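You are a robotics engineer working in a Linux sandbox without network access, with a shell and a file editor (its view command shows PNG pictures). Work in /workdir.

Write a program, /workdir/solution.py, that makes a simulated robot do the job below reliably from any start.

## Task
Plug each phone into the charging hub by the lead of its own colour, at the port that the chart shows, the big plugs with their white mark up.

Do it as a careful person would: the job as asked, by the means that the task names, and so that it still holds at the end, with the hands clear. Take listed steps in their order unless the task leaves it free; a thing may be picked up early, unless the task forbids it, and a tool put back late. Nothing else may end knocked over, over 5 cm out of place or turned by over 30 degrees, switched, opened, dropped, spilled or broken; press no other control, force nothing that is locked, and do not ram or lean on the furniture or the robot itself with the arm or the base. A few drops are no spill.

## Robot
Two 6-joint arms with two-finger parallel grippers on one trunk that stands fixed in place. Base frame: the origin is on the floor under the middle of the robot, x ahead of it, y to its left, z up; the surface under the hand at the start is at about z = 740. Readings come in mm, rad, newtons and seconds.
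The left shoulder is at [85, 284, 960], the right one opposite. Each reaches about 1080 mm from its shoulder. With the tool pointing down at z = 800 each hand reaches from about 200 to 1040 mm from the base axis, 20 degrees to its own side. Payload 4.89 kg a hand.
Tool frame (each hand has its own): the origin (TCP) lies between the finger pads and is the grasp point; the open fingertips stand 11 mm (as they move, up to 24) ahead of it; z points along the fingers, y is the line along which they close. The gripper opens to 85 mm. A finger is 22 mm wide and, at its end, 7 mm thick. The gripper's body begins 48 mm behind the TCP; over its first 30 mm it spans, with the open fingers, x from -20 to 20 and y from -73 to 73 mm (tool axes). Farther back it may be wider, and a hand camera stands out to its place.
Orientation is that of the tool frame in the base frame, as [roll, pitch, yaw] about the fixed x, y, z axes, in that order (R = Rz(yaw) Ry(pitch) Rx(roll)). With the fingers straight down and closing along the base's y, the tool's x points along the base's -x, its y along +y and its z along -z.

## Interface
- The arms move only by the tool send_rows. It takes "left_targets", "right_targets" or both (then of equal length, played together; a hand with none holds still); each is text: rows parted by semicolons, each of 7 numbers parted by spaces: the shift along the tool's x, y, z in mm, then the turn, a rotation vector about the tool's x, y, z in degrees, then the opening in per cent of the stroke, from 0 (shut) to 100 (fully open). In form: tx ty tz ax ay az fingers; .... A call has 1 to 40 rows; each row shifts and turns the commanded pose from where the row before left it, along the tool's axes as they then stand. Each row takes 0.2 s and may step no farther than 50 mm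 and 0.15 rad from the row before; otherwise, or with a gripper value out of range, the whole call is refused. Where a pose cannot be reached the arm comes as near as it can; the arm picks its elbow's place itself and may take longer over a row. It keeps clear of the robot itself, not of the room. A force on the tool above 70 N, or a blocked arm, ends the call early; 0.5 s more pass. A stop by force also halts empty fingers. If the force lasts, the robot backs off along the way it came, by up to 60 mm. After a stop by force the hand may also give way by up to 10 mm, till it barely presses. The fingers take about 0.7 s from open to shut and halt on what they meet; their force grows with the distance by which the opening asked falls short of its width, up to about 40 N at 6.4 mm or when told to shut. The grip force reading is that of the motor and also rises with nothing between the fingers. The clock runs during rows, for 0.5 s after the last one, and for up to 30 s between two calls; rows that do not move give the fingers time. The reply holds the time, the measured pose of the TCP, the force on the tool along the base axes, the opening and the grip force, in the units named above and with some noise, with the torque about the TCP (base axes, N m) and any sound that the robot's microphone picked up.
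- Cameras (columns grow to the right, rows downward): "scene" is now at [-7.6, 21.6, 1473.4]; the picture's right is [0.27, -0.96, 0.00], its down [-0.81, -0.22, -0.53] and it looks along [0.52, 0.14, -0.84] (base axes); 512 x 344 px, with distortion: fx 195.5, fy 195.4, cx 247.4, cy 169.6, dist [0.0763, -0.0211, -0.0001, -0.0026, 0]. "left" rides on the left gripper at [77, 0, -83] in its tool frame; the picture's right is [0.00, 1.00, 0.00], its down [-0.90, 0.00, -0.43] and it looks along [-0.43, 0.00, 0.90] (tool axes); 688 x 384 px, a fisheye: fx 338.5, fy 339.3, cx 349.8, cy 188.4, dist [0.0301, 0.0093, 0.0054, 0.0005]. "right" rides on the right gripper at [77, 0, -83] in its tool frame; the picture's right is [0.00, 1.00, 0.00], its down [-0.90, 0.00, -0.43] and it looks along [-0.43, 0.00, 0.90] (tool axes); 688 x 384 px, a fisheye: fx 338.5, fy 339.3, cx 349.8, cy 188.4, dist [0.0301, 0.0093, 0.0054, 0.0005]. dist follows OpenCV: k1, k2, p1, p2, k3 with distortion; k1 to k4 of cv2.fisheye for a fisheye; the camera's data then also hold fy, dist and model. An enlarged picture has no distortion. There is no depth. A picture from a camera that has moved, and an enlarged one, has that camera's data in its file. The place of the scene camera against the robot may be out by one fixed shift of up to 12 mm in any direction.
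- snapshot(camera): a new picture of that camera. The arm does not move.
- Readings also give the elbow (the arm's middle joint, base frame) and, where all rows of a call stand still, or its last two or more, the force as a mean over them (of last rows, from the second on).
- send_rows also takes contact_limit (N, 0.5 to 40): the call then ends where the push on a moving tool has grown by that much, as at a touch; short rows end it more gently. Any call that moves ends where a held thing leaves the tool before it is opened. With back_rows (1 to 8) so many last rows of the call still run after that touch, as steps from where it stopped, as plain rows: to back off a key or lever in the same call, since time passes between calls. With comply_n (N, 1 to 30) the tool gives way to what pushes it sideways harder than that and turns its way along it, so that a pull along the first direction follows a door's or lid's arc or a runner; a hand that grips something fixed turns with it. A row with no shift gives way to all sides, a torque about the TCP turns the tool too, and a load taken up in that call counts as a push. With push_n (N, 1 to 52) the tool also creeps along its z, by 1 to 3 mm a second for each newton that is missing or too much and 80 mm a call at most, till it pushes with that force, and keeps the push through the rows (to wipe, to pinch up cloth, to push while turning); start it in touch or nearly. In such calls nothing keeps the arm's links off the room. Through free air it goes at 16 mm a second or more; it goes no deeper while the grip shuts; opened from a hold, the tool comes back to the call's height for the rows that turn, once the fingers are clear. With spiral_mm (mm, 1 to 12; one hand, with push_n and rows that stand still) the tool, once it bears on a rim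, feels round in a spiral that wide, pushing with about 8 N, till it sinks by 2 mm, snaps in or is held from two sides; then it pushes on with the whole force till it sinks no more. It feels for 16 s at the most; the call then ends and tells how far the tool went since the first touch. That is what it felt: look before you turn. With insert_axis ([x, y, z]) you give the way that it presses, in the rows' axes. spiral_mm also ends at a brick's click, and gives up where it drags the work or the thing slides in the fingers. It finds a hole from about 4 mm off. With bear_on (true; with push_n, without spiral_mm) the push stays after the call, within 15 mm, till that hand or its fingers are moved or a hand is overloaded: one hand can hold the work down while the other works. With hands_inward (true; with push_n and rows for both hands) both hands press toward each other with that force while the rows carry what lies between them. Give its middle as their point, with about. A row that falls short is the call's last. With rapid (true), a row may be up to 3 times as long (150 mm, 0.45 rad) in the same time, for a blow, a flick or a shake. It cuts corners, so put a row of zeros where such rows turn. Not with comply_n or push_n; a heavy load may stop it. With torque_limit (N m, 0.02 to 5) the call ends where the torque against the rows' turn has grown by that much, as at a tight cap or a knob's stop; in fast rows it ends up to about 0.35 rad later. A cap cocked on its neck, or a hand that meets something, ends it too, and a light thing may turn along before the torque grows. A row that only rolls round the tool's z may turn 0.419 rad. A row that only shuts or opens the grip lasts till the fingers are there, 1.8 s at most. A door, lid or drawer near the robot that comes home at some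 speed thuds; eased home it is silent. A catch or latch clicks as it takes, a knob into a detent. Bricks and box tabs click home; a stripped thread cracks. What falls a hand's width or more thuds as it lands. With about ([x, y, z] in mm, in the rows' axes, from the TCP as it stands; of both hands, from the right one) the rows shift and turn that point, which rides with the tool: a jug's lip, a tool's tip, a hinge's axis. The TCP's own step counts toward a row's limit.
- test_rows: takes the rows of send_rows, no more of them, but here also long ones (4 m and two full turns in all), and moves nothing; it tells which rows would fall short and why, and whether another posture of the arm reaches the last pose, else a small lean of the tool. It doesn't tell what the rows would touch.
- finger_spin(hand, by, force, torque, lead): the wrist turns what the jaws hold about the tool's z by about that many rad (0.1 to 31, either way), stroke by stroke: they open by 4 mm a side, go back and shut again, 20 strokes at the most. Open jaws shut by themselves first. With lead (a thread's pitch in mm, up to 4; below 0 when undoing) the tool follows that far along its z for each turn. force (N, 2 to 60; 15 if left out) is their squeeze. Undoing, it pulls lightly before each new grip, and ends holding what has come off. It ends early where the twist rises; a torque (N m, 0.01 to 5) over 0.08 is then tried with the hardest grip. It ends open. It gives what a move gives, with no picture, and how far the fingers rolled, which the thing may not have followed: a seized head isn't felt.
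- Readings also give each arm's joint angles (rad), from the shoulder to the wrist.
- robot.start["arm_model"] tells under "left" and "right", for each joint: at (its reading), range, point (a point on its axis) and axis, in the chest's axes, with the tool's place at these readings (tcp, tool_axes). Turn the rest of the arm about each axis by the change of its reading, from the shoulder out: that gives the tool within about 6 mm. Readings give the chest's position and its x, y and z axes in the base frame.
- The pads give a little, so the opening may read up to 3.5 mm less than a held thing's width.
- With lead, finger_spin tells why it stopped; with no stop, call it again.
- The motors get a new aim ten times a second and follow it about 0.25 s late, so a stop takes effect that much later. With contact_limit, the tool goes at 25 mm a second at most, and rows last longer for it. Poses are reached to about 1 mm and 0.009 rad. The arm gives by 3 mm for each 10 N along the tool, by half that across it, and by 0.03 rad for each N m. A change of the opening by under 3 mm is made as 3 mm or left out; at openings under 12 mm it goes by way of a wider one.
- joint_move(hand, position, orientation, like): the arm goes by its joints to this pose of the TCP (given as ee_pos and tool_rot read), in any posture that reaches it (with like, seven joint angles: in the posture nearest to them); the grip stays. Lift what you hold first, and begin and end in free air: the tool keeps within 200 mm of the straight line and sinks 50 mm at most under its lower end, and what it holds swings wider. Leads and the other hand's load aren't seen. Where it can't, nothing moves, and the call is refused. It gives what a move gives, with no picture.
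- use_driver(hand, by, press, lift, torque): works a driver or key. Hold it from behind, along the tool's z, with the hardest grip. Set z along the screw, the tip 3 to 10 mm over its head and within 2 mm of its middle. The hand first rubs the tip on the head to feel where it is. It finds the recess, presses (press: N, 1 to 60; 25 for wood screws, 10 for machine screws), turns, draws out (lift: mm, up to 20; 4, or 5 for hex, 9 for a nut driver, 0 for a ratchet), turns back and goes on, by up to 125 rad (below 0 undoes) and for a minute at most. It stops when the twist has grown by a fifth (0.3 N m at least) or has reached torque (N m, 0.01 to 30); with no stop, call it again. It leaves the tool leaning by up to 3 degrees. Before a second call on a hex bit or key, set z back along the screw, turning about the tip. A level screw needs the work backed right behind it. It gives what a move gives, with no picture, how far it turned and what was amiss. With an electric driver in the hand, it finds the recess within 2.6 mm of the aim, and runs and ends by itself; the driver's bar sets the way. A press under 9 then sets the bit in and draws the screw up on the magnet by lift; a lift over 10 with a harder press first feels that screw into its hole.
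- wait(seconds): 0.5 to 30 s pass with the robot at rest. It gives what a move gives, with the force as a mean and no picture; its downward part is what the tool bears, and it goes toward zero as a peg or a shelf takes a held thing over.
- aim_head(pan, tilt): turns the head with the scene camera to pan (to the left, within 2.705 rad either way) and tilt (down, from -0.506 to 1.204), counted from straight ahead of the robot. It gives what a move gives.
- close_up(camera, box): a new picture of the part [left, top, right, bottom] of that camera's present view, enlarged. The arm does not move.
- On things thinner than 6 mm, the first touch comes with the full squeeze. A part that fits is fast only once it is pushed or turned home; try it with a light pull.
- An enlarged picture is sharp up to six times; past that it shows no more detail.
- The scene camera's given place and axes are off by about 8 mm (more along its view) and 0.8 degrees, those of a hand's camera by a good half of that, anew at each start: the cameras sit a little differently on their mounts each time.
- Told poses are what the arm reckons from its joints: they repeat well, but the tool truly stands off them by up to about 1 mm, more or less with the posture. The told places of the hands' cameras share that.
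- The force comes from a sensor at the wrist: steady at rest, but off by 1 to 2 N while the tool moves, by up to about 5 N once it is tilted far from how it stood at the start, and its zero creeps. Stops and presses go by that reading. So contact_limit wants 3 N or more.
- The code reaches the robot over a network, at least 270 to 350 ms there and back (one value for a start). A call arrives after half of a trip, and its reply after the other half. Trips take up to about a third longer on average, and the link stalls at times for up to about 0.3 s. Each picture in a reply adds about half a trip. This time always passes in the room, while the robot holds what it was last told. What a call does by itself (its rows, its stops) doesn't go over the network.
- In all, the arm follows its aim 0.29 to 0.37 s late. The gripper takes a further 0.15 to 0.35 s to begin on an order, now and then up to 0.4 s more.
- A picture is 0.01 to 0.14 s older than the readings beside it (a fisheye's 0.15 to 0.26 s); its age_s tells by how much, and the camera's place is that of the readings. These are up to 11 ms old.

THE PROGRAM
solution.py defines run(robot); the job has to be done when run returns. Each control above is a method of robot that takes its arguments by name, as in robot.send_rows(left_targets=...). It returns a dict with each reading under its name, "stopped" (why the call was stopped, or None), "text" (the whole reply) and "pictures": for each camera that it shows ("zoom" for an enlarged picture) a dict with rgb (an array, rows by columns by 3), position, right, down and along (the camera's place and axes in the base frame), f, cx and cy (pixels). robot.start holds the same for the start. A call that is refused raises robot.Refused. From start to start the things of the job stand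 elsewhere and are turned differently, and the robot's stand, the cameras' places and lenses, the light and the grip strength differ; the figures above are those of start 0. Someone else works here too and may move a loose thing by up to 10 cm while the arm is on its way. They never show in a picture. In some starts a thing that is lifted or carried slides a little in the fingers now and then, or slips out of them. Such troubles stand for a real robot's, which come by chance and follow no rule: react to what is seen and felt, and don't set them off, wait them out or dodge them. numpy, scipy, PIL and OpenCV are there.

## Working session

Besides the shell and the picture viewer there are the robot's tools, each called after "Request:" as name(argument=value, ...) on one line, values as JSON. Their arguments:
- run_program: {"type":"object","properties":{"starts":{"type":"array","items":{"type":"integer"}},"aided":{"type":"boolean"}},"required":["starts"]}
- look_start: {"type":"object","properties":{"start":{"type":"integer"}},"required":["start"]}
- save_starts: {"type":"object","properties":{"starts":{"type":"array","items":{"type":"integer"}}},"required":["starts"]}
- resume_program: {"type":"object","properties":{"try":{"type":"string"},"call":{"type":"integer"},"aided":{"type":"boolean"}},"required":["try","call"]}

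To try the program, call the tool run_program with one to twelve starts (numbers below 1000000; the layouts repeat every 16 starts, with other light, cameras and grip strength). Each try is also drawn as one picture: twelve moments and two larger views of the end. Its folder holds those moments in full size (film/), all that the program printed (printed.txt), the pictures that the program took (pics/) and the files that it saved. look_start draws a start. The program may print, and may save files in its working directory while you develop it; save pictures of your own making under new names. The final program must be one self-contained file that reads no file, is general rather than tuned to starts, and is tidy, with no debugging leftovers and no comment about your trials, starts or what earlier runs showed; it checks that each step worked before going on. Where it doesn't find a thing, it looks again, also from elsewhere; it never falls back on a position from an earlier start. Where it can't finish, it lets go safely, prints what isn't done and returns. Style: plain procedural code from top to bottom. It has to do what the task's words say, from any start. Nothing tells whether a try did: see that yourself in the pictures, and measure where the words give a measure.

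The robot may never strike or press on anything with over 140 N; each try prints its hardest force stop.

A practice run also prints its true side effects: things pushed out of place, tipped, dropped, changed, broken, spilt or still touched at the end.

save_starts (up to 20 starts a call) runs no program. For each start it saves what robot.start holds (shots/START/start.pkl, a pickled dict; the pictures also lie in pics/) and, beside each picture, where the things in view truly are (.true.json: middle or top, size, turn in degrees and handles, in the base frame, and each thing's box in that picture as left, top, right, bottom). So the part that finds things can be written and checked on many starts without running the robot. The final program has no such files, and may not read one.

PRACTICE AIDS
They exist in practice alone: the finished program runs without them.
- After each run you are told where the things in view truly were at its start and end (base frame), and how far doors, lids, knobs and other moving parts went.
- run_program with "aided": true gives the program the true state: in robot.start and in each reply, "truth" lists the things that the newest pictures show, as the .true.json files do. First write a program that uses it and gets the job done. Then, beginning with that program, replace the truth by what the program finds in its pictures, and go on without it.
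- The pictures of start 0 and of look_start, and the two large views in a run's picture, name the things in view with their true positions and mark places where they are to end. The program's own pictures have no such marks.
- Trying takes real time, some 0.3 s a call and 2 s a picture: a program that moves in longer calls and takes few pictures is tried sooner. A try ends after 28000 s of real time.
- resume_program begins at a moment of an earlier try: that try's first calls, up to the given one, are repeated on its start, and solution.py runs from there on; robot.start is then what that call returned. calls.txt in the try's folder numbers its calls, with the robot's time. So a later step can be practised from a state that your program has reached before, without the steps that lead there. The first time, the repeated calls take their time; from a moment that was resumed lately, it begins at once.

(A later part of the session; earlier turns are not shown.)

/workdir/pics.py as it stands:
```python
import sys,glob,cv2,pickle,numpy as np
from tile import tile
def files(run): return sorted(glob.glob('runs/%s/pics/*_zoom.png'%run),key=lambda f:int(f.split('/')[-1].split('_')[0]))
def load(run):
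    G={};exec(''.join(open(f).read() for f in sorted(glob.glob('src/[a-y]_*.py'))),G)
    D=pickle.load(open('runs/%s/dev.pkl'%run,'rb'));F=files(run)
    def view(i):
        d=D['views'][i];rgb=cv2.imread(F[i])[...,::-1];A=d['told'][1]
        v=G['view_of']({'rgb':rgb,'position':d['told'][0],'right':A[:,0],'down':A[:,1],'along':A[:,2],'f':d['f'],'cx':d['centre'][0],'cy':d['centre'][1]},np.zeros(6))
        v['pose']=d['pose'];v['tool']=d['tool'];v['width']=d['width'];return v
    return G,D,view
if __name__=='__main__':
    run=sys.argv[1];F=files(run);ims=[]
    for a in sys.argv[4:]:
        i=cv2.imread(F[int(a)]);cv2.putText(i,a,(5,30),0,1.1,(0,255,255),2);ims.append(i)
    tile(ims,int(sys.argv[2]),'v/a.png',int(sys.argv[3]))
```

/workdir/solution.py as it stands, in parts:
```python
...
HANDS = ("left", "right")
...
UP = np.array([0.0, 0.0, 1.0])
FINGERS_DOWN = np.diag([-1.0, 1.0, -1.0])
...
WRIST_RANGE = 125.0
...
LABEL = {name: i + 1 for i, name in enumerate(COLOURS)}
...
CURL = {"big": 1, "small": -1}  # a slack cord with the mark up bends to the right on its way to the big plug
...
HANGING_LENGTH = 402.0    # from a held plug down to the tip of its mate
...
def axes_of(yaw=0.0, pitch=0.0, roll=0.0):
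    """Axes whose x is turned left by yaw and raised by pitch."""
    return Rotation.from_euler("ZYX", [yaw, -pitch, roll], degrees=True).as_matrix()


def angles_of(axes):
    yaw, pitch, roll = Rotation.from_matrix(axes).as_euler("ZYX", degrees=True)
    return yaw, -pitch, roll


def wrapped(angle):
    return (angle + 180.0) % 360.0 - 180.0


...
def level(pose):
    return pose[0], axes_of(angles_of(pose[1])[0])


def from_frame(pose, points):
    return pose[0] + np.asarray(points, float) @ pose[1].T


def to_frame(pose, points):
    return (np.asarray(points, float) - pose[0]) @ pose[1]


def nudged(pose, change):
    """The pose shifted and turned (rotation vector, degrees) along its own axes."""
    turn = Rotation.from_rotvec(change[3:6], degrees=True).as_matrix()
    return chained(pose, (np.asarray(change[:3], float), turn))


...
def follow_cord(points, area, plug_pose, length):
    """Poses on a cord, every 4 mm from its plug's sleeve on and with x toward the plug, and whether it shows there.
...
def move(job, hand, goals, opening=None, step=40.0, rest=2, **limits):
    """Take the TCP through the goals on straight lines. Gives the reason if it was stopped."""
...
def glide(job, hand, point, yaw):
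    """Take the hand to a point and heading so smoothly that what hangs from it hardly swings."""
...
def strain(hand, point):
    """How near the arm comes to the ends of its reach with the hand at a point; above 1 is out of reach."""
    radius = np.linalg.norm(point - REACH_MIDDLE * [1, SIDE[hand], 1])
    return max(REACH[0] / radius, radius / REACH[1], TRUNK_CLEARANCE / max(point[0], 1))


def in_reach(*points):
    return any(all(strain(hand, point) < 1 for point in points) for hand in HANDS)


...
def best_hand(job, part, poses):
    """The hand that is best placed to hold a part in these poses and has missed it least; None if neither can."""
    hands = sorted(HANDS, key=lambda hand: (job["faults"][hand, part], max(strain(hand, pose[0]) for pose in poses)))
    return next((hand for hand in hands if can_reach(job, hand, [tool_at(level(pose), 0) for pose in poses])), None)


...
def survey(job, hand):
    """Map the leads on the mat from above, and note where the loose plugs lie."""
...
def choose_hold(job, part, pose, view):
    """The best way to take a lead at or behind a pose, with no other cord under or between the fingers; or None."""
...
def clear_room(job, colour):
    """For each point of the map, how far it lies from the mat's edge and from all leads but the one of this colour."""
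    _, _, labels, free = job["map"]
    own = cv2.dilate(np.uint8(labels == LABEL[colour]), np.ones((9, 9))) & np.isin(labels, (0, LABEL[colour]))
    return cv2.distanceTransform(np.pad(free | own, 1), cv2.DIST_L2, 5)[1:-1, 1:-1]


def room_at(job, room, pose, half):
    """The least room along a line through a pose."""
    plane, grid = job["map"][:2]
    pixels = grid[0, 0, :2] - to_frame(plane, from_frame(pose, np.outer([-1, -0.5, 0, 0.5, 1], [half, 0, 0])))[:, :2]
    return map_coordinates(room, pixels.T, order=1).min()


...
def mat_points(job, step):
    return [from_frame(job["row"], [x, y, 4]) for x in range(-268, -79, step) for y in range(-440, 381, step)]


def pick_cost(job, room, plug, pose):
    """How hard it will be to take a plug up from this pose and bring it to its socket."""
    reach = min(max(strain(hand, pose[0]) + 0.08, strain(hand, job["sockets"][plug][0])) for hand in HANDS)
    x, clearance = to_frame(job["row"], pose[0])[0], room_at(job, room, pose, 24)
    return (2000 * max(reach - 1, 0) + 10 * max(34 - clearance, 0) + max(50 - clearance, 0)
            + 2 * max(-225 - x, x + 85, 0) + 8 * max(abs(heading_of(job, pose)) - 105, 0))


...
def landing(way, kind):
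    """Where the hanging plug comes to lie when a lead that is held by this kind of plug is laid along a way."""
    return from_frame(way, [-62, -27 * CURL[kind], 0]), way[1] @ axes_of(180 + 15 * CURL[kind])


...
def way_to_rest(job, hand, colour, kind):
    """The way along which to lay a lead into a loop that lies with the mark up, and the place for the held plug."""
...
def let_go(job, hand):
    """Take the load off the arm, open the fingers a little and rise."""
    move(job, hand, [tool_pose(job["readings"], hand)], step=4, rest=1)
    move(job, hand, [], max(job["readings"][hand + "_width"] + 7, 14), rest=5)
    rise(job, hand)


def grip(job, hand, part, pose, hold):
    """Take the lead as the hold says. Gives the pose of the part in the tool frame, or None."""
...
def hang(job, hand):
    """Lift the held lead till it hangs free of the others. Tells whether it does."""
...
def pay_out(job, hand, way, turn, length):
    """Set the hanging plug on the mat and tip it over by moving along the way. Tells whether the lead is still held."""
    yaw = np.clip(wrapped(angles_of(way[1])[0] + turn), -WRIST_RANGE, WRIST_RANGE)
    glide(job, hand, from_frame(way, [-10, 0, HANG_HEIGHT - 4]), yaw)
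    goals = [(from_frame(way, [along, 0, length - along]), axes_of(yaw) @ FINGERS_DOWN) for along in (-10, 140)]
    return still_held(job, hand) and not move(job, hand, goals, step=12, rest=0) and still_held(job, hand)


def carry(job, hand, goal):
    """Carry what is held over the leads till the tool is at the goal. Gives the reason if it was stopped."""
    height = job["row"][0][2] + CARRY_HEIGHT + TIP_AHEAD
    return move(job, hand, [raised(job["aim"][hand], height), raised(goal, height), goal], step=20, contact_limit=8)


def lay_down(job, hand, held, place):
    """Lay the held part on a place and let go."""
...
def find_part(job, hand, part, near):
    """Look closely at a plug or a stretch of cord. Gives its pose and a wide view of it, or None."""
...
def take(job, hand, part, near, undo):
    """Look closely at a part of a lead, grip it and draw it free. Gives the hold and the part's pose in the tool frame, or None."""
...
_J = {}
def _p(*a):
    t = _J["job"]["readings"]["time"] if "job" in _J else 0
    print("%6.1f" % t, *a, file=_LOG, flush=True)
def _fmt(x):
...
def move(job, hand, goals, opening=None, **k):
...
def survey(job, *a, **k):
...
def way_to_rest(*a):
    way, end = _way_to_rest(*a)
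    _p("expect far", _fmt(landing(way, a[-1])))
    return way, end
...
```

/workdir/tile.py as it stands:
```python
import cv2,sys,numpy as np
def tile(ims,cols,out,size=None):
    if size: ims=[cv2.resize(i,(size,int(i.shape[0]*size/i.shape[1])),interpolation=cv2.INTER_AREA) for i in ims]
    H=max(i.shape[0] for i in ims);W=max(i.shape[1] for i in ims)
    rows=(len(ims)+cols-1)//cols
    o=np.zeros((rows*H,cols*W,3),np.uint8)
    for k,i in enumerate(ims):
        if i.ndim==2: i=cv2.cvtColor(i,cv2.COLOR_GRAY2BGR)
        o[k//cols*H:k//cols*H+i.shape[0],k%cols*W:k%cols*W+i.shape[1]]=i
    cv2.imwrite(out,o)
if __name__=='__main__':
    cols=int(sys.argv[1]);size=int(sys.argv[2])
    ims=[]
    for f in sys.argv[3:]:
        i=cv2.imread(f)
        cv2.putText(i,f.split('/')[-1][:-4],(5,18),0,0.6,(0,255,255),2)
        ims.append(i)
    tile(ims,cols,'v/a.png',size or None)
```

```bash
cd /workdir && python3 steps.py 016_start17,016_start19,016_start20,016_start21 | cut -c1-170
```

```text
== 016_start17
82 m0 blu.s [-138 200 10] L:s z2 8 0 -1 h(b2 rdy) far[-169 -21 -30] lay[-158 191 20]
177 m1 yel.s [-127 -380 0] R:s z3 0 0 1 h(b2 rdy) far[-181 -405 -30] lay[-170 -193 20] THUD
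265 m2 ora.b [-79 -9 -20] R:b z5 -22 0 0 h(b2 rdy) far[-101 -297 -55] pushT IN
370 m3 ora.s [-108 -299 -50] R:s z4 -47 -1 0 h(b2 rdy) pushT IN
438 m4 red.b [-56 125 -10] R:b z5 -12 0 0 h(b2 rdy) far[-258 -87 -90] pushT IN
540 m5 red.s [-259 -88 -90] L:s z2 -87 0 -2 h(b2 rdy) pushT IN
647 m9 yel.s [-168 -190 10] R:s z7 6 -2 89 h(b2 t90) far[-214 -63 60] LIFTSTOP LIFTSTOP LIFTSTOP lay[-98 -241 10]
761 m10 yel.b [-205 -177 80] R:b z6 83 -2 0 h(b2 rdy) far[-89 -321 -55] pushT IN
864 m11 yel.s [-93 -322 -30] R:s z4 -34 -6 1 h(b2 rdy) pushT IN
944 m12 pur.b [-73 -151 0] R:b z5 -4 0 0 h(b2 rdy) far[-145 -322 -75] pushT IN
1041 m13 pur.s [-148 -315 -70] R:s z4 -74 0 1 h(b2 rdy) pushT IN
1105 m14 blu.b [-291 81 -80] L:b z2 -83 0 6 h(b2 rdy) far[-210 -147 -90] pushT IN
1214 m15 blu.s [-230 -60 -130] R:s z5 -129 -4 4 h(b2 rdy) pushT IN
== 016_start19
77 m0 blu.s [-36 153 0] L:s z3 0 0 -1 h(b2 rdy) far[-214 -373 -60] lay[-98 -195 -10]
177 m1 yel.s [-136 -284 -10] R:s z4 -11 0 1 h(b2 rdy) far[-202 -396 -45] lay[-136 -194 5]
264 m2 ora.b [-63 8 -20] R:b z5 -18 0 0 h(b2 rdy) far[-89 -297 -55] pushT IN
365 m3 ora.s [-85 -290 -60] R:s z4 -64 -2 0 h(b2 rdy) pushT IN
431 m4 red.b [-121 121 0] L:b z5 -5 0 0 h(b2 rdy) far[-89 -285 -55] pushT IN
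538 m5 red.s [-95 -282 -50] L:s z5 -53 -6 -1 h(b2 rdy) pushT IN
642 m9 yel.s [-141 -193 -20] R:s z7 -18 0 90 h(b29 bo45) far[-214 -63 60] lay[-98 -241 10]
733 m10 pur.b [-63 -142 0] R:b z5 -3 0 0 h(b2 rdy) far[-77 -321 -55] pushT IN
832 m11 pur.s [-87 -323 -40] R:s z7 -45 -12 0 h(b2 rdy) pushT IN
893 m12 yel.b [-262 -109 70] R:b z5 74 0 0 h(b-12) far[-202 72 -45] lay[-136 274 5]
986 m13 yel.b [-121 248 0] L:b z6 6 -6 0 h(b2 rdy) far[-228 -207 -105] pushT IN
1090 m14 yel.s [-237 -206 -70] L:s z4 -73 -8 3 h(b2 rdy) pushT IN
1167 m15 blu.b [-216 -281 160] R:b z5 24 2 -1 h(b2 t180)
1188 m16 blu.s [-144 -246 70] R:s z6 72 5 9 h(b25 bo45) far[-214 -87 60] lay[-98 -265 10]
1274 m17 blu.b [-103 -266 20] R:s z7 12 -10 -1
1296 m18 blu.b [-256 -222 130] R:b z4 56 0 1 h(b2 t-180)
1312 m19 blu.s [-103 -265 20] R:s z6 12 -10 -1 h(b2 rdy) far[-214 -99 60] lay[-98 -277 10]
1394 m20 blu.b [-101 -282 20] R:s z6 15 -12 -1
1409 m21 blu.b [-261 -253 140] R:b z5 44 0 1 h(b2 t-180)
1426 m22 blu.s [-101 -282 20] R:s z7 15 -12 -1 h(b-7) far[-214 -99 60] lay[-98 -277 10]
1509 m23 blu.b [-264 -259 140] R:b z4 40 0 1 h(b6 t-180)
1525 m24 blu.s [-103 -276 30] R:s z7 19 -15 -1 h(b-2) far[-214 -99 60] lay[-98 -277 10]
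1609 m25 blu.b [-262 -255 140] R:b z4 43 0 0 h(b4 t-180)
1625 m26 blu.s [-99 -281 20] R:s z7 15 -14 -1 h(b-2) far[-214 -99 60] lay[-98 -277 10]
1708 m27 blu.b [-263 -255 140] R:b z5 43 0 0 h(b4 t-180)
1724 m28 blu.s [-100 -282 20] R:s z7 15 -14 -1 h(b-7) far[-214 -87 60] lay[-98 -265 10]
1807 m29 blu.b [-265 -246 140] R:b z5 41 0 0 h(b6 t-180)
1823 m30 blu.s [-100 -268 20] R:s z7 14 -14 -1 h(b2 rdy) far[-214 -87 60] lay[-98 -265 10]
== 016_start20
79 m0 blu.s [-141 208 -30] L:s z1 -30 0 0 h(b2 rdy) far[-145 -273 -30] lay[-134 -61 20]
179 m1 yel.s [-77 -375 -30] R:s z3 -31 0 1 h(b2 rdy) far[-202 -348 -45] lay[-136 -146 5]
267 m2 red.b [-77 139 -30] L:b z2 -32 0 0 h(b2 rdy) far[-89 -225 -55] pushT IN
375 m3 red.s [-86 -226 -50] L:s z2 -54 -1 0 h(b2 rdy) pushT IN
459 m4 yel.b [-283 -230 -90] L:b z3 -92 -2 0 NOHOLD
477 m5 yel.s [-196 -136 10] L:s z10 7 -12 -12 h(b41 c8 bo50) far[-214 153 60] lay[-98 -25 10]
568 m6 yel.b [-233 113 60] L:b z2 56 0 0 h(b2 rdy) far[-210 -255 -90] pushT IN
668 m7 yel.s [-206 -253 -70] L:s z6 -75 -24 0 h(b2 rdy) pushT IN
748 m8 pur.b [-156 -43 20] L:b z2 22 0 0 h(b25 bo43) NOGRIP
783 m9 pur.b [-157 -44 20] L:b z2 22 0 0 h(b33 bo42) far[-202 60 -45] THUD lay[-136 262 5]
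893 m13 blu.s [-182 -63 -40] L:s z4 -43 -2 90 h(b2 t90) far[-214 177 60] lay[-98 -1 10]
984 m14 blu.b [-105 2 -10] L:s z13 -15 -1 18
1006 m15 pur.b [-137 259 0] L:b z4 6 -5 0 h(b2 rdy) far[-210 -291 -90] pushT IN
1100 m16 pur.s [-206 -290 -80] L:s z2 -83 0 -1 h(b2 rdy) pushT IN
1175 m18 blu.b [-195 82 100] L:b z2 86 0 0 h(b2 t180)
1192 m19 blu.s [-104 -2 -20] L:s z13 -16 3 -23 NOHOLD
1209 m20 blu.b [-192 82 90] L:b z2 86 0 0 h(b2 t180)
1226 m21 blu.c [-201 -84 -4] h(b29 bo50) far[-214 177 60] lay[-98 -1 10]
1309 m22 blu.b [-231 -58 -150] L:b z8 -142 -1 -45 h(b2 t-90)
1326 m23 blu.s [-267 6 -120] L:s z6 -120 -15 -10 h(b25 bo43) far[-214 141 60] lay[-98 -37 10]
1417 m24 ora.b [-101 -4 -10] L:b z2 -7 0 0 h(b-16 c13) far[-202 60 -45] lay[-136 262 5]
1510 m25 ora.b [-137 261 20] L:b z6 18 -18 0 h(b2 rdy) far[-210 -219 -90] pushT IN
1605 m26 ora.s [-211 -209 -90] R:s z4 -86 0 0 h(b2 rdy) pushT IN
1679 m27 blu.b [-102 -36 -70] R:s z5 -66 1 38
1702 m28 blu.b [-221 87 110] R:b z4 74 0 0 h(b2 t-180)
1718 m29 blu.s [-101 -36 -70] R:s z5 -66 1 38 h(b-2 t90) NOGRIP
1755 m30 blu.b [-221 86 110] R:b z5 75 0 0 h(b2 t180)
1771 m31 blu.s [-100 -36 -60] R:s z6 -64 1 35 h(b-12 t90) NOGRIP
1808 m32 blu.c [-193 -30 -81] h(b29 bo50) far[-214 -183 60] lay[-98 -361 10]
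1892 m33 blu.b [-216 -360 170] L:b z2 13 0 1 h(b2 t-180 bo16)
1917 m34 blu.s [-242 -363 120] L:s z2 118 1 7 h(b-12) NOGRIP
== 016_start21
80 m0 blu.s [-98 178 -1] L:s z2 4 0 -1 h(b2 rdy) far[-202 -228 -46] lay[-136 -26 4]
179 m1 yel.s [-125 -413 -11] R:s z4 -9 0 1 h(b2 rdy) far[-202 -396 -46] lay[-136 -194 4]
267 m2 red.b [-107 139 -1] L:b z3 5 0 0 h(b2 rdy) far[-198 -219 -91] pushT IN
371 m3 red.s [-203 -222 -91] L:s z2 -86 -2 0 h(b2 rdy) pushT IN
458 m4 yel.b [-136 -186 -51] R:s z6 -55 -3 -10
487 m5 yel.b [-269 -275 -81] R:b z4 -83 0 -179 NOHOLD
506 m6 yel.s [-136 -188 -51] R:s z7 -55 -3 -9 h(b2 rdy) NOGRIP
546 m7 yel.b [-269 -275 -81] R:b z5 -83 0 -179 NOHOLD
565 m8 yel.s [-135 -190 -51] R:s z6 -54 -2 -9 h(b-2) far[-214 177 59] lay[-98 -1 9]
656 m9 yel.b [-253 33 89] R:b z8 90 -8 -7 h(b-16) far[-214 -397 -61] lay[-98 -219 -11]
748 m10 yel.b [-98 -224 -1] R:b z6 -8 -5 0 h(b2 rdy) far[-210 -255 -91] pushT IN
840 m11 yel.s [-212 -267 -71] R:s z5 -74 2 1 h(b2 rdy) pushT IN
926 m12 pur.b [-151 -57 -11] R:b z5 -8 -2 0 h(b25) NOGRIP
965 m13 pur.b [-151 -57 -11] R:b z5 -8 -2 0 h(b33) far[-214 -397 -61] lay[-98 -219 -11]
1052 m14 pur.b [-99 -222 -11] R:b z6 -12 -6 0 h(b2 rdy) far[-210 -291 -91] pushT IN
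1147 m15 pur.s [-212 -294 -91] R:s z4 -87 0 2 h(b2 rdy) pushT IN
1219 m16 blu.b [-242 -85 -61] R:b z4 -59 0 -180 h(b2 t-180)
1242 m17 ora.b [-75 14 -11] R:b z5 -10 0 0 h(b2 rdy) far[-210 -219 -91] pushT IN
1345 m18 ora.s [-215 -215 -91] R:s z5 -88 -3 1 h(b2 rdy) pushT IN
1415 m19 blu.s [-139 -35 -61] R:s z4 -57 1 0 h(b2 rdy bo22) LIFTSTOP far[-214 -183 59] lay[-98 -361 9]
1504 m20 blu.b [-250 -318 89] L:b z3 87 0 0 h(b2 rdy) NOGRIP
1526 m21 blu.b [-250 -315 89] L:b z3 87 0 0 h(b2 rdy) NOGRIP
1543 m22 blu.s [-99 -379 59] R:s z8 68 7 -38 h(b2 t-90) STOP(hand): the held thing left the tool; the) NOGRIP
1583 m23 blu.b [-250 -318 89] L:b z3 87 0 0 h(b2 rdy) NOGRIP
1606 m24 blu.s [-102 -377 69] L:s z6 68 6 9 h(b2 rdy) far[-214 -75 59] lay[-98 -253 9]
1699 m25 blu.b [-225 -86 59] L:b z3 57 0 0 h(b2 rdy) far[-210 -147 -91] pushT IN
1795 m26 blu.s [-213 -150 -71] L:s z3 -68 -6 1 h(b2 rdy) pushT IN
```

```bash
cd /workdir && python3 tile.py 4 480 runs/016_start19/map_0[0129].png runs/016_start19/map_1[02357].png runs/016_start19/map_2[03].png runs/016_start17/map_0[12].png runs/016_start21/map_0[1259].png runs/016_start21/map_{19,20,25}.png
```

```text
(no output)
```

View /workdir/v/a.png

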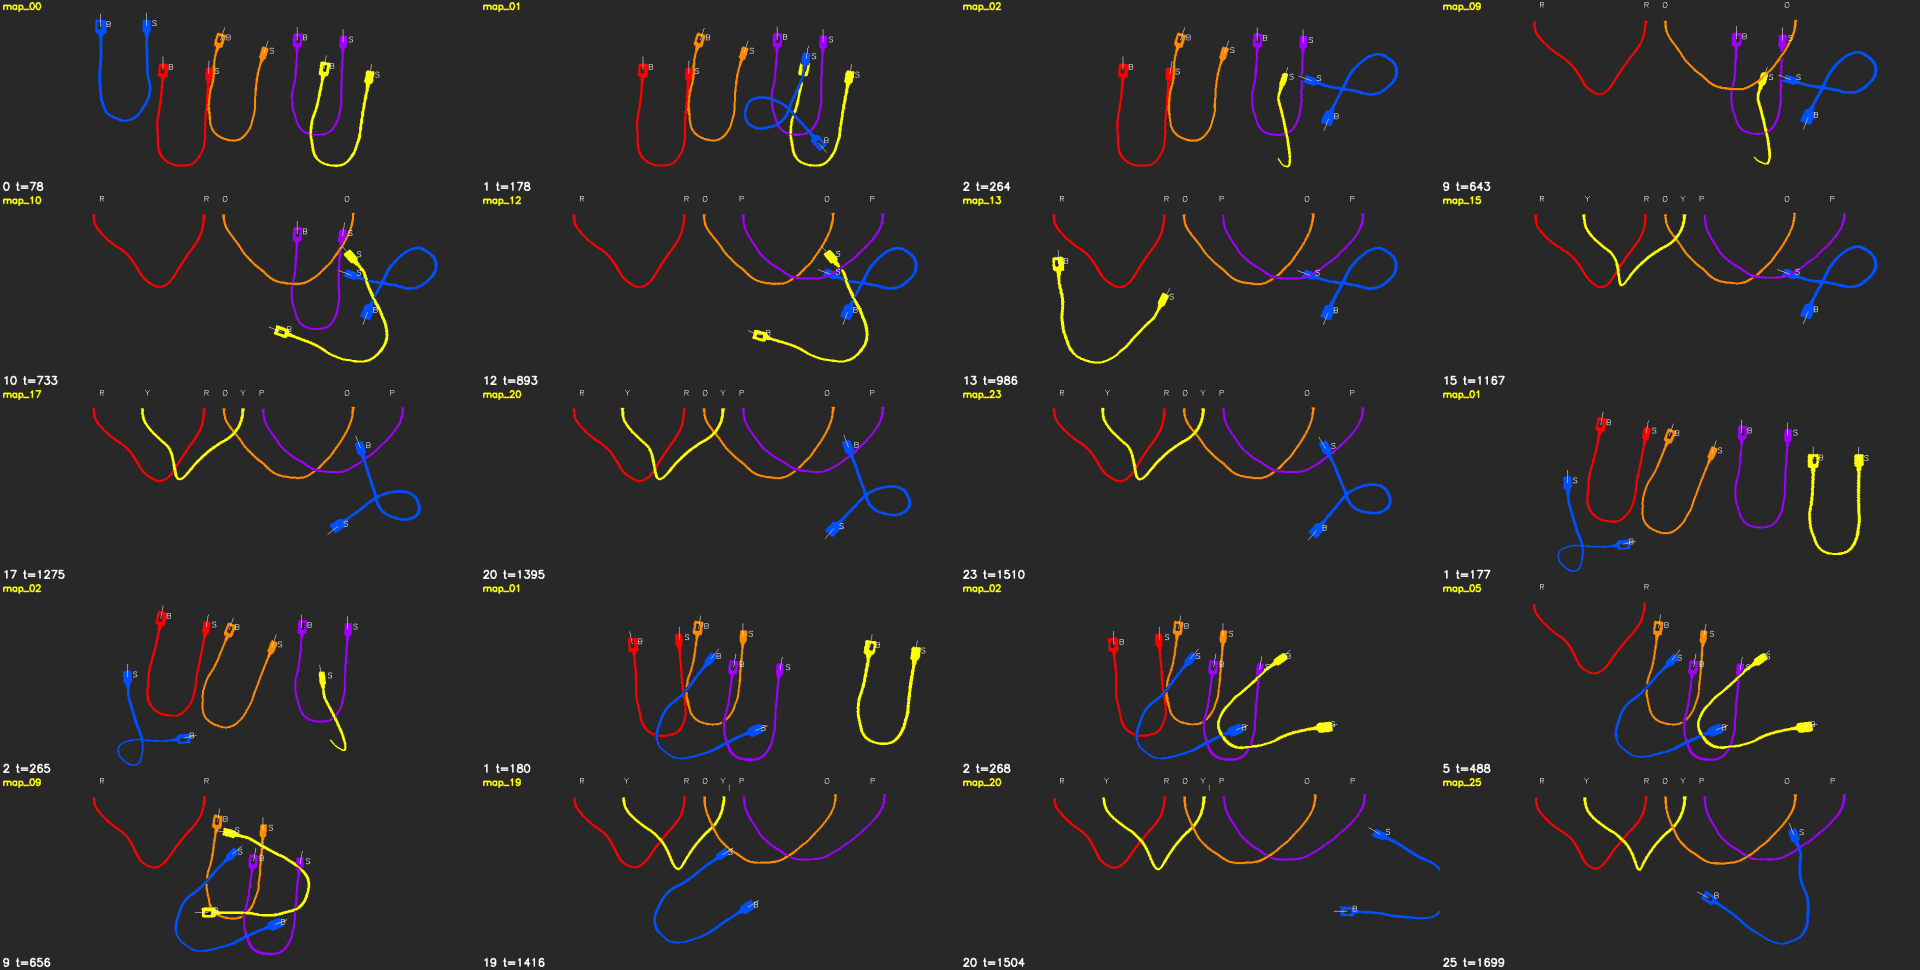

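```bash
cd /workdir && cat > x3.py <<'E'

# ================= experiment: turning leads over
def lift_to(job, hand, height):
    global HANG_HEIGHT
    old, HANG_HEIGHT = HANG_HEIGHT, height
    ok = hang(job, hand)
    HANG_HEIGHT = old
    return ok

def by_middle(job, colour, pose, want, lean):
    plane, grid, labels, _ = job["map"]
    strand = follow_cord(from_frame(plane, grid[labels == LABEL[colour]]), 1.0, pose, 250)
    room = clear_room(job, colour)
    cands = [(abs(25 + 4 * i - 200) * 0.3 - min(room_at(job, room, p, 10), 22) + 100 * (not in_reach(p[0])), 25 + 4 * i, p) for i, (p, shows) in enumerate(strand) if shows and i > 30]
    if not cands:
        return "no strand"
    _, s, mid = min(cands, key=lambda c: c[0])
    sign = -1 if abs(angles_of(mid[1])[0]) > 65 and abs(wrapped(angles_of(mid[1])[0] + 180)) < 115 else 1
    mid = nudged(mid, [0, 0, -2, 0, 0, 180 * (sign < 0)])
    hand = best_hand(job, (colour, "cord"), [mid]) or "right"
    part = colour, "cord"
    near, view = find_part(job, hand, part, nudged(mid, [27, 0, 0, 0, 0, 0]))
    hold = choose_hold(job, part, near, view)
    if hold is None:
        return "no hold"
    s += sign * (hold["back"] - 27)
    if grip(job, hand, part, near, hold) is None:
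        return "no grip"
    plans = []
    for point, m in product(mat_points(job, 12), range(-180, 180, 15)):
        h = wrapped(m - 90 * sign * want)
        if abs(h) > 120 or abs(wrapped(m + 180)) > 105:
            continue
        end = point, job["row"][1] @ axes_of(m)
        big = from_frame(end, [40 - s, -50 * want, 0]), end[1] @ axes_of(180)
        x, y, _ = to_frame(job["row"], [big[0], from_frame(end, [-170, 55 * want, 0]), from_frame(end, [-20, 50, 0]), from_frame(end, [-20, -50, 0])]).T
        cost = 6 * np.maximum(abs(x + 180) - [90, 100, 110, 110], 0).sum() + 10 * np.maximum(abs(y + 35) - 370, 0).sum()
        cost += 4000 * max(strain(hand, point) - 0.97, 0) + 4000 * max(strain(hand, from_frame(end, [-200, 0, 290])) - 0.99, 0)
        plans.append((cost + (pick_cost(job, room, (colour, "big"), big) if cost < 100 else 3000), end, big, h))
    _, end, big, h = min(plans, key=lambda p: p[0])
    leg = max(s, 400 - s) + 30
    if not lift_to(job, hand, leg + 70):
        lay_down(job, hand, (np.array([0, 0, 21.0]), FINGERS_DOWN), level(mid))
        return "no hang"
    h += angles_of(job["row"][1])[0]
    glide(job, hand, from_frame(end, [-leg + 5, 0, leg + 60]), h)
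    axes = axes_of(h) @ FINGERS_DOWN
    tilt = Rotation.from_rotvec(end[1][:, 1] * lean, degrees=True).as_matrix()
    move(job, hand, [(from_frame(end, [-leg + 5, 0, leg + 10]), axes), (from_frame(end, [-25, 0, 55]), tilt @ axes)], step=12, rest=0)
    move(job, hand, [(from_frame(end, [0, 0, 36]), tilt @ axes)], step=4, rest=1, contact_limit=5)
    let_go(job, hand)
    job["loose"][colour, "big"] = big
    job["loose"][colour, "small"] = from_frame(end, [-160, 50 * want, 0]), big[1]
    return "s=%d sign=%d expect %s" % (s, sign, _fmt(big))

def by_small(job, colour, want, lean):
    part = colour, "small"
    if part not in job["loose"]:
        return "no small"
    hand = best_hand(job, part, [job["loose"][part]]) or "right"
    hold, held = take(job, hand, part, job["loose"][part], None) or (None, None)
    if hold is None:
        return "no hold"
    CURL["small"] = -want
    way, end = way_to_rest(job, hand, colour, "small")
    far = landing(way, "small")
    CURL["small"] = -1
    turn = wrapped(180 - hold["turn"])
    if not hang(job, hand):
        lay_down(job, hand, held, level(job["loose"][part]))
        return "no hang"
    yaw = np.clip(wrapped(angles_of(way[1])[0] + turn), -WRIST_RANGE, WRIST_RANGE)
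    shifted = way[0] - 70 * way[1][:, 0] + 70 * axes_of(yaw)[:, 0], way[1]
    pay_out(job, hand, shifted, turn, HANGING_LENGTH - max(hold["back"] - 25, 0))
    end = from_frame(way, [10, 165 * want, 0]), way[1] @ axes_of(150 * want)
    axes = end[1] @ axes_of(roll=lean * want) @ FINGERS_DOWN
    carry(job, hand, (end[0] + (12 + 0.5 * lean) * UP - axes @ held[0], axes))
    let_go(job, hand)
    job["loose"][colour, "big"], job["loose"][part] = far, end
    return "b=%d t=%d expect %s" % (hold["back"], hold["turn"], _fmt(far))

def big_now(job, colour):
    for _ in range(2):
        if (colour, "big") not in job["loose"]:
            return None
        near = job["loose"][colour, "big"]
        found = find_part(job, min(HANDS, key=lambda h: strain(h, near[0])), (colour, "big"), near)
        if found:
            return found[0]

def plug_all(job):
    count = int(job["row"][0][1] * 1000) % 4
    survey(job, "right")
    for colour in ("blue", "yellow"):
        pose = big_now(job, colour)
        for _ in range(4):
            if pose is None:
                break
            want = 1 if abs(angles_of(pose[1])[2]) > 90 else -1
            name = ("mid0", "small0", "mid0", "small50")[count % 4]
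            count += 1
            text = by_middle(job, colour, pose, want, 0) if name == "mid0" else by_small(job, colour, want, 50 * (name == "small50"))
            survey(job, job["working"] or "right")
            pose = big_now(job, colour)
            got = None if pose is None else np.r_[to_frame(job["row"], pose[0]), angles_of(pose[1])].round()
            ok = pose is not None and abs(wrapped(got[5] - 180 * (want < 0))) < 20
            _p("RESULT", name, "OK  " if ok else "FAIL", "map", _J["n"] - 1, colour, want, text, "got", got)
E
cat src/[a-z]_*.py x3.py > solution.py; python3 -c "import ast;ast.parse(open('solution.py').read())"
```

```text
(no output)
```

Request:
run_program(starts=[17,22,24,29,30,31], aided=true)

```text
start 17: the program ran to its end; ended at 769 s after 308 calls; force stops 0; side effects: none; picture: runs/017_start17/film.png
truly, at the start (base frame, mm): red lead middle [406.0, 53.0, 742.0]; big red plug middle [523.0, 75.0, 744.0], turned -102.0 degrees; small red plug middle [505.0, -13.0, 744.0], turned -102.0 degrees; yellow lead middle [342.0, -385.0, 742.0]; big yellow plug middle [453.0, -340.0, 744.0], turned -90.0 degrees; small yellow plug middle [452.0, -430.0, 744.0], turned -90.0 degrees; blue lead middle [325.0, 180.0, 742.0]; big blue plug middle [428.0, 240.0, 744.0], turned -82.0 degrees; small blue plug middle [440.0, 151.0, 744.0], turned -82.0 degrees; orange lead middle [382.0, -59.0, 742.0]; big orange plug middle [501.0, -59.0, 744.0], turned -112.0 degrees; small orange plug middle [467.0, -143.0, 744.0], turned -112.0 degrees; purple lead middle [394.0, -239.0, 742.0]; big purple plug middle [508.0, -201.0, 744.0], turned -94.0 degrees; small purple plug middle [501.0, -291.0, 744.0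], turned -94.0 degrees
truly, at the end (base frame, mm): red lead middle [405.0, 52.0, 742.0]; big red plug middle [522.0, 76.0, 744.0], turned -94.0 degrees; small red plug middle [505.0, -13.0, 744.0], turned -102.0 degrees; yellow lead middle [473.0, -359.0, 747.0]; big yellow plug middle [366.0, -392.0, 744.0], turned -32.0 degrees; small yellow plug middle [447.0, -495.0, 745.0], turned -39.0 degrees; blue lead middle [322.0, 86.0, 743.0]; big blue plug middle [393.0, -44.0, 745.0], turned 38.0 degrees; small blue plug middle [440.0, 125.0, 744.0], turned 77.0 degrees; orange lead middle [382.0, -59.0, 742.0]; big orange plug middle [501.0, -59.0, 744.0], turned -112.0 degrees; small orange plug middle [467.0, -143.0, 744.0], turned -112.0 degrees; purple lead middle [394.0, -239.0, 742.0]; big purple plug middle [508.0, -201.0, 744.0], turned -94.0 degrees; small purple plug middle [501.0, -291.0, 744.0], turned -94.0 degrees; boxed phone middle [435.0, -717.0, 748.0], turned 0.0 degrees
Chart: red 2, orange 3, yellow 4, blue 1, purple 5
Not plugged in: big red, small red, big orange, small orange, big yellow, small yellow, big blue, small blue, big purple, small purple
time 769.2 seated 0 tries {}

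start 22: the program ran to its end; ended at 703 s after 293 calls; force stops 0; side effects: none; picture: runs/017_start22/film.png
truly, at the start (base frame, mm): red lead middle [346.0, 28.0, 742.0]; big red plug middle [455.0, 77.0, 744.0], turned -88.0 degrees; small red plug middle [458.0, -13.0, 744.0], turned -88.0 degrees; yellow lead middle [378.0, -443.0, 742.0]; big yellow plug middle [482.0, -384.0, 744.0], turned -82.0 degrees; small yellow plug middle [494.0, -473.0, 744.0], turned -82.0 degrees; blue lead middle [404.0, 228.0, 742.0]; big blue plug middle [523.0, 241.0, 744.0], turned -106.0 degrees; small blue plug middle [498.0, 155.0, 744.0], turned -106.0 degrees; orange lead middle [343.0, -67.0, 742.0]; big orange plug middle [472.0, -46.0, 744.0], turned -93.0 degrees; small orange plug middle [433.0, -120.0, 744.0], turned -94.0 degrees; purple lead middle [381.0, -185.0, 742.0]; big purple plug middle [499.0, -207.0, 744.0], turned -119.0 degrees; small purple plug middle [449.0, -282.0, 744.0], turned -123.0 degrees
truly, at the end (base frame, mm): red lead middle [345.0, 28.0, 742.0]; big red plug middle [455.0, 77.0, 744.0], turned -88.0 degrees; small red plug middle [458.0, -13.0, 744.0], turned -88.0 degrees; yellow lead middle [306.0, -82.0, 746.0]; big yellow plug middle [343.0, -223.0, 747.0], turned 32.0 degrees; small yellow plug middle [436.0, -69.0, 748.0], turned 64.0 degrees; blue lead middle [308.0, -49.0, 745.0]; big blue plug middle [356.0, -181.0, 744.0], turned 33.0 degrees; small blue plug middle [427.0, -50.0, 751.0], turned 60.0 degrees; orange lead middle [343.0, -67.0, 742.0]; big orange plug middle [472.0, -46.0, 744.0], turned -93.0 degrees; small orange plug middle [433.0, -120.0, 744.0], turned -94.0 degrees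; purple lead middle [381.0, -184.0, 742.0]; big purple plug middle [499.0, -207.0, 744.0], turned -123.0 degrees; small purple plug middle [449.0, -282.0, 744.0], turned -123.0 degrees; boxed phone middle [435.0, -717.0, 748.0], turned 0.0 degrees
Chart: red 2, orange 3, yellow 4, blue 1, purple 5
Not plugged in: big red, small red, big orange, small orange, big yellow, small yellow, big blue, small blue, big purple, small purple
time 703.2 seated 0 tries {}

start 24: the program ran to its end; ended at 597 s after 250 calls; force stops 0; side effects: none; picture: runs/017_start24/film.png
truly, at the start (base frame, mm): red lead middle [301.0, 54.0, 745.0]; big red plug middle [411.0, 106.0, 744.0], turned -87.0 degrees; small red plug middle [412.0, 15.0, 745.0], turned -84.0 degrees; yellow lead middle [358.0, -292.0, 742.0]; big yellow plug middle [466.0, -240.0, 744.0], turned -86.0 degrees; small yellow plug middle [472.0, -330.0, 744.0], turned -86.0 degrees; blue lead middle [375.0, 307.0, 742.0]; big blue plug middle [493.0, 326.0, 744.0], turned -103.0 degrees; small blue plug middle [472.0, 238.0, 744.0], turned -103.0 degrees; orange lead middle [371.0, -20.0, 744.0]; big orange plug middle [480.0, 27.0, 744.0], turned -90.0 degrees; small orange plug middle [483.0, -63.0, 744.0], turned -90.0 degrees; purple lead middle [365.0, -41.0, 742.0]; big purple plug middle [498.0, -22.0, 744.0], turned -95.0 degrees; small purple plug middle [448.0, -104.0, 744.0], turned -100.0 degrees
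truly, at the end (base frame, mm): red lead middle [301.0, 55.0, 744.0]; big red plug middle [411.0, 106.0, 744.0], turned -87.0 degrees; small red plug middle [413.0, 16.0, 745.0], turned -86.0 degrees; yellow lead middle [304.0, -184.0, 745.0]; big yellow plug middle [327.0, -323.0, 744.0], turned 24.0 degrees; small yellow plug middle [428.0, -202.0, 745.0], turned 55.0 degrees; blue lead middle [283.0, -62.0, 744.0]; big blue plug middle [304.0, -159.0, 744.0], turned -173.0 degrees; small blue plug middle [399.0, -44.0, 747.0], turned -76.0 degrees; orange lead middle [371.0, -20.0, 743.0]; big orange plug middle [480.0, 27.0, 744.0], turned -90.0 degrees; small orange plug middle [483.0, -63.0, 744.0], turned -90.0 degrees; purple lead middle [365.0, -41.0, 742.0]; big purple plug middle [498.0, -23.0, 744.0], turned -95.0 degrees; small purple plug middle [448.0, -104.0, 744.0], turned -100.0 degrees; boxed phone middle [385.0, -617.0, 748.0], turned 0.0 degrees
Chart: red 2, orange 3, yellow 4, blue 1, purple 5
Not plugged in: big red, small red, big orange, small orange, big yellow, small yellow, big blue, small blue, big purple, small purple
time 596.4 seated 0 tries {}

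start 29: the program ran to its end; ended at 703 s after 284 calls; force stops 0; side effects: none; picture: runs/017_start29/film.png
truly, at the start (base frame, mm): red lead middle [284.0, 128.0, 744.0]; big red plug middle [397.0, 167.0, 744.0], turned -93.0 degrees; small red plug middle [392.0, 77.0, 744.0], turned -93.0 degrees; yellow lead middle [361.0, -250.0, 742.0]; big yellow plug middle [480.0, -233.0, 744.0], turned -103.0 degrees; small yellow plug middle [458.0, -320.0, 744.0], turned -104.0 degrees; blue lead middle [323.0, 185.0, 742.0]; big blue plug middle [437.0, 222.0, 744.0], turned -94.0 degrees; small blue plug middle [430.0, 132.0, 744.0], turned -94.0 degrees; orange lead middle [365.0, -13.0, 742.0]; big orange plug middle [468.0, 48.0, 744.0], turned -81.0 degrees; small orange plug middle [481.0, -41.0, 744.0], turned -81.0 degrees; purple lead middle [385.0, -148.0, 742.0]; big purple plug middle [493.0, -98.0, 744.0], turned -86.0 degrees; small purple plug middle [498.0, -188.0, 744.0], turned -87.0 degrees
truly, at the end (base frame, mm): red lead middle [313.0, 176.0, 742.0]; big red plug middle [429.0, 180.0, 744.0], turned -117.0 degrees; small red plug middle [395.0, 73.0, 744.0], turned -122.0 degrees; yellow lead middle [329.0, 152.0, 748.0]; big yellow plug middle [317.0, 293.0, 745.0], turned -8.0 degrees; small yellow plug middle [424.0, 209.0, 752.0], turned -19.0 degrees; blue lead middle [303.0, -217.0, 745.0]; big blue plug middle [327.0, -332.0, 744.0], turned 33.0 degrees; small blue plug middle [422.0, -267.0, 745.0], turned 45.0 degrees; orange lead middle [365.0, -13.0, 742.0]; big orange plug middle [468.0, 48.0, 744.0], turned -81.0 degrees; small orange plug middle [481.0, -41.0, 744.0], turned -81.0 degrees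; purple lead middle [385.0, -148.0, 742.0]; big purple plug middle [493.0, -98.0, 744.0], turned -87.0 degrees; small purple plug middle [498.0, -187.0, 744.0], turned -87.0 degrees; boxed phone middle [385.0, -617.0, 748.0], turned 0.0 degrees
Chart: red 2, orange 3, yellow 4, blue 1, purple 5
Not plugged in: big red, small red, big orange, small orange, big yellow, small yellow, big blue, small blue, big purple, small purple
time 703.0 seated 0 tries {}

start 30: the program ran to its end; ended at 96 s after 50 calls; force stops 0; side effects: none; picture: runs/017_start30/film.png
truly, at the start (base frame, mm): red lead middle [317.0, 214.0, 742.0]; big red plug middle [434.0, 187.0, 744.0], turned -125.0 degrees; small red plug middle [382.0, 113.0, 744.0], turned -125.0 degrees; yellow lead middle [371.0, -309.0, 742.0]; big yellow plug middle [488.0, -282.0, 744.0], turned -99.0 degrees; small yellow plug middle [474.0, -371.0, 744.0], turned -99.0 degrees; blue lead middle [319.0, 305.0, 744.0]; big blue plug middle [439.0, 330.0, 744.0], turned -96.0 degrees; small blue plug middle [419.0, 257.0, 744.0], turned -92.0 degrees; orange lead middle [361.0, 59.0, 742.0]; big orange plug middle [484.0, 61.0, 744.0], turned -116.0 degrees; small orange plug middle [445.0, -20.0, 744.0], turned -116.0 degrees; purple lead middle [317.0, -145.0, 742.0]; big purple plug middle [429.0, -102.0, 744.0], turned -91.0 degrees; small purple plug middle [427.0, -192.0, 744.0], turned -91.0 degrees
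truly, at the end (base frame, mm): red lead middle [317.0, 214.0, 742.0]; big red plug middle [434.0, 187.0, 744.0], turned -125.0 degrees; small red plug middle [382.0, 113.0, 744.0], turned -125.0 degrees; yellow lead middle [371.0, -309.0, 742.0]; big yellow plug middle [488.0, -282.0, 744.0], turned -99.0 degrees; small yellow plug middle [474.0, -371.0, 744.0], turned -99.0 degrees; blue lead middle [319.0, 305.0, 744.0]; big blue plug middle [439.0, 330.0, 744.0], turned -96.0 degrees; small blue plug middle [419.0, 257.0, 744.0], turned -92.0 degrees; orange lead middle [361.0, 59.0, 742.0]; big orange plug middle [484.0, 61.0, 744.0], turned -116.0 degrees; small orange plug middle [445.0, -20.0, 744.0], turned -116.0 degrees; purple lead middle [317.0, -145.0, 742.0]; big purple plug middle [429.0, -102.0, 744.0], turned -91.0 degrees; small purple plug middle [427.0, -192.0, 744.0], turned -91.0 degrees; boxed phone middle [385.0, -617.0, 748.0], turned 0.0 degrees
Stopped: the chart could not be read
Not plugged in: big red, small red, big orange, small orange, big yellow, small yellow, big blue, small blue, big purple, small purple
time 95.5 seated 0 tries {}

start 31: the program ran to its end; ended at 750 s after 299 calls; force stops 0; side effects: none; picture: runs/017_start31/film.png
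truly, at the start (base frame, mm): red lead middle [285.0, 12.0, 742.0]; big red plug middle [378.0, 88.0, 744.0], turned -73.0 degrees; small red plug middle [404.0, 2.0, 744.0], turned -73.0 degrees; yellow lead middle [390.0, -308.0, 742.0]; big yellow plug middle [481.0, -230.0, 744.0], turned -71.0 degrees; small yellow plug middle [509.0, -315.0, 744.0], turned -71.0 degrees; blue lead middle [364.0, 234.0, 742.0]; big blue plug middle [432.0, 332.0, 744.0], turned -57.0 degrees; small blue plug middle [481.0, 256.0, 744.0], turned -57.0 degrees; orange lead middle [337.0, 122.0, 744.0]; big orange plug middle [449.0, 165.0, 744.0], turned -93.0 degrees; small orange plug middle [444.0, 75.0, 744.0], turned -93.0 degrees; purple lead middle [386.0, -97.0, 742.0]; big purple plug middle [503.0, -71.0, 744.0], turned -100.0 degrees; small purple plug middle [487.0, -160.0, 744.0], turned -100.0 degrees
truly, at the end (base frame, mm): red lead middle [282.0, 12.0, 742.0]; big red plug middle [373.0, 83.0, 744.0], turned -77.0 degrees; small red plug middle [404.0, 2.0, 744.0], turned -73.0 degrees; yellow lead middle [331.0, -178.0, 744.0]; big yellow plug middle [353.0, -343.0, 744.0], turned 19.0 degrees; small yellow plug middle [465.0, -123.0, 745.0], turned 71.0 degrees; blue lead middle [268.0, 89.0, 746.0]; big blue plug middle [355.0, 206.0, 744.0], turned -54.0 degrees; small blue plug middle [381.0, 42.0, 748.0], turned -72.0 degrees; orange lead middle [337.0, 118.0, 744.0]; big orange plug middle [448.0, 164.0, 744.0], turned -90.0 degrees; small orange plug middle [444.0, 75.0, 744.0], turned -92.0 degrees; purple lead middle [386.0, -97.0, 742.0]; big purple plug middle [503.0, -71.0, 744.0], turned -100.0 degrees; small purple plug middle [487.0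, -160.0, 744.0], turned -100.0 degrees; boxed phone middle [385.0, -617.0, 748.0], turned 0.0 degrees
Chart: red 2, orange 3, yellow 4, blue 1, purple 5
Not plugged in: big red, small red, big orange, small orange, big yellow, small yellow, big blue, small blue, big purple, small purple
time 749.4 seated 0 tries {}
```

```bash
cd /workdir; grep -h RESULT runs/017_*/dev.txt | sed 's/  */ /g' | cut -c1-200; for s in 17 22 24 29 31; do grep -c RESULT runs/017_start$s/dev.txt; done; python3 pics.py 017_start30 3 600 -8 -7 -6 -5 -4 -9
```

```text
 188.7 RESULT small50 OK map 1 blue -1 b=2 t=0 expect <[-181.1 -8.7 4. ] [-29.5 -0. 0. ]> got [-189. 12. 2. -47. -1. -180.]
 281.0 RESULT mid0 OK map 2 blue 1 s=159 sign=-1 expect <[-219.2 219.5 4. ] [45.5 -0. 0. ]> got [-233. 245. 5. 60. 0. -0.]
 386.9 RESULT small0 OK map 3 blue -1 b=2 t=0 expect <[-181.1 -8.7 4. ] [-29.5 -0. 0. ]> got [-186. 8. 2. -53. -1. -180.]
 430.7 RESULT mid0 FAIL map 4 blue 1 no grip got [-184. 7. 2. -52. -1. 180.]
 534.8 RESULT small50 OK map 5 yellow -1 b=2 t=0 expect <[-181.1 -392.7 4. ] [-29.5 -0. 0. ]> got [-188. -380. 4. -51. 0. -180.]
 559.0 RESULT mid0 FAIL map 6 yellow 1 no grip got [-188. -380. 5. -51. -0. -180.]
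 656.5 RESULT small0 OK map 7 yellow 1 b=57 t=0 expect <[-213.9 284.9 4. ] [60.5 -0. 0. ]> got [-228. 273. 6. 68. -3. -0.]
 747.5 RESULT mid0 OK map 8 yellow -1 s=151 sign=-1 expect <[-186. -335. 4.] [-89.5 -0. 0. ]> got [-214. -341. 2. -122. 0. -180.]
 185.9 RESULT small0 FAIL map 1 blue -1 b=2 t=0 expect <[-213.9 -252.9 4. ] [-59.8 -0. 0. ]> got [-237. -134. 5. -92. -2. 0.]
 229.2 RESULT mid0 FAIL map 2 blue -1 no grip got [-237. -134. 5. -93. -2. -0.]
 340.6 RESULT small50 OK map 3 blue -1 b=2 t=0 expect <[-213.9 -252.9 4. ] [-59.8 -0. 0. ]> got [-224. -132. 4. -58. -0. -179.]
 362.6 RESULT mid0 FAIL map 4 blue 1 no hold got [-224. -132. 4. -58. 0. -180.]
 471.7 RESULT small0 OK map 5 yellow -1 b=2 t=0 expect <[-201.6 -276.2 4. ] [-44.8 -0. 0. ]> got [-204. -272. 4. -70. 0. 180.]
 546.1 RESULT mid0 OK map 6 yellow 1 s=199 sign=-1 expect <[-190.9 199.8 4. ] [45.2 -0. 0. ]> got [-181. 207. 4. 45. 0. -0.]
 659.8 RESULT small50 FAIL map 7 yellow -1 b=2 t=0 expect <[-213.9 -252.9 4. ] [-59.8 -0. 0. ]> got [-238. -173. 7. -59. 1. -148.]
 681.6 RESULT mid0 FAIL map 8 yellow 1 no hold got [-238. -173. 8. -59. 1. -148.]
 127.9 RESULT mid0 FAIL map 1 blue -1 no grip got [-37. 277. 4. -14. -0. -0.]
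 222.4 RESULT small50 OK map 2 blue -1 b=2 t=0 expect <[-201.6 -216.2 4. ] [-44.9 -0. 0. ]> got [-204. -200. 4. -67. -0. -179.]
 303.0 RESULT mid0 OK map 3 blue 1 s=243 sign=-1 expect <[-185.8 132.8 4. ] [60.1 -0. 0. ]> got [-157. 121. 5. 53. -1. -0.]
 401.8 RESULT small0 FAIL map 4 blue -1 b=2 t=0 expect <[-201.6 -216.2 4. ] [-44.9 -0. 0. ]> got [-226. -208. 4. -83. -0. 0.]
 449.5 RESULT mid0 FAIL map 5 yellow -1 no grip got [ -65. -290. 5. 4. 0. 0.]
 546.1 RESULT small50 OK map 6 yellow -1 b=2 t=0 expect <[-201.6 -384.2 4. ] [-44.9 -0. 0. ]> got [-204. -372. 4. -66. -0. -180.]
 566.8 RESULT mid0 FAIL map 7 yellow 1 no hold got [-204. -372. 4. -66. 0. 179.]
 584.1 RESULT small0 FAIL map 8 yellow 1 no small got [-204. -372. 4. -66. -0. -179.]
 126.4 RESULT mid0 FAIL map 1 blue -1 no grip got [-90. 173. 3. -4. 0. 0.]
 221.5 RESULT small0 FAIL map 2 blue -1 b=2 t=0 expect <[-121.1 -308.7 4. ] [-29.8 -0. 0. ]> got [-152. -244. 14. -42. -11. -100.]
 299.8 RESULT mid0 OK map 3 blue 1 s=151 sign=1 expect <[-98. 229. 4.] [-89.8 -0. 0. ]> got [-67. 224. 4. -68. -1. 0.]
 417.0 RESULT small50 OK map 4 blue -1 b=2 t=0 expect <[-201.6 -396.2 4. ] [-44.8 -0. 0. ]> got [-203. -381. 3. -59. -1. -179.]
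 464.8 RESULT mid0 FAIL map 5 yellow -1 no grip got [ -51. -283. 5. -13. -0. 0.]
 559.7 RESULT small0 OK map 6 yellow -1 b=2 t=0 expect <[-157.1 -320.7 4. ] [-29.8 -0. 0. ]> got [-160. -314. 4. -51. -1. -178.]
 581.2 RESULT mid0 FAIL map 7 yellow 1 no grip got [-160. -314. 3. -51. -0. -179.]
 681.3 RESULT small50 OK map 8 yellow 1 b=2 t=0 expect <[-213.9 260.9 4. ] [60.2 -0. 0. ]> got [-212. 244. 5. 82. -2. -0.]
 187.8 RESULT mid0 OK map 1 blue -1 s=191 sign=-1 expect <[-217.2 -250.8 4. ] [-74.9 -0. 0. ]> got [-214. -266. 2. -77. 0. -180.]
 291.4 RESULT small0 FAIL map 2 blue 1 b=2 t=0 expect <[-213.9 200.9 4. ] [60.1 -0. 0. ]> got [-237. 188. 4. 102. 0. -180.]
 312.9 RESULT mid0 FAIL map 3 blue 1 no hold got [-237. 188. 4. 102. 0. -180.]
 403.2 RESULT small50 OK map 4 blue 1 b=41 t=0 expect <[-169.1 196.7 4. ] [30.1 -0. 0. ]> got [-174. 157. 5. 37. -2. 0.]
 501.6 RESULT mid0 OK map 5 yellow -1 s=199 sign=-1 expect <[-207.8 -386.7 4. ] [-59.9 -0. 0. ]> got [-193. -394. 2. -58. 0. -180.]
 602.1 RESULT small0 OK map 6 yellow 1 b=2 t=0 expect <[-213.9 224.9 4. ] [60.1 -0. 0. ]> got [-216. 210. 4. 84. -2. 0.]
 622.4 RESULT mid0 FAIL map 7 yellow -1 no hold got [-216. 210. 5. 84. -2. 0.]
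 726.1 RESULT small50 OK map 8 yellow -1 b=29 t=0 expect <[-201.6 -384.2 4. ] [-44.9 -0. 0. ]> got [-178. -391. 2. -71. 0. -180.]
8
8
8
8
8
```

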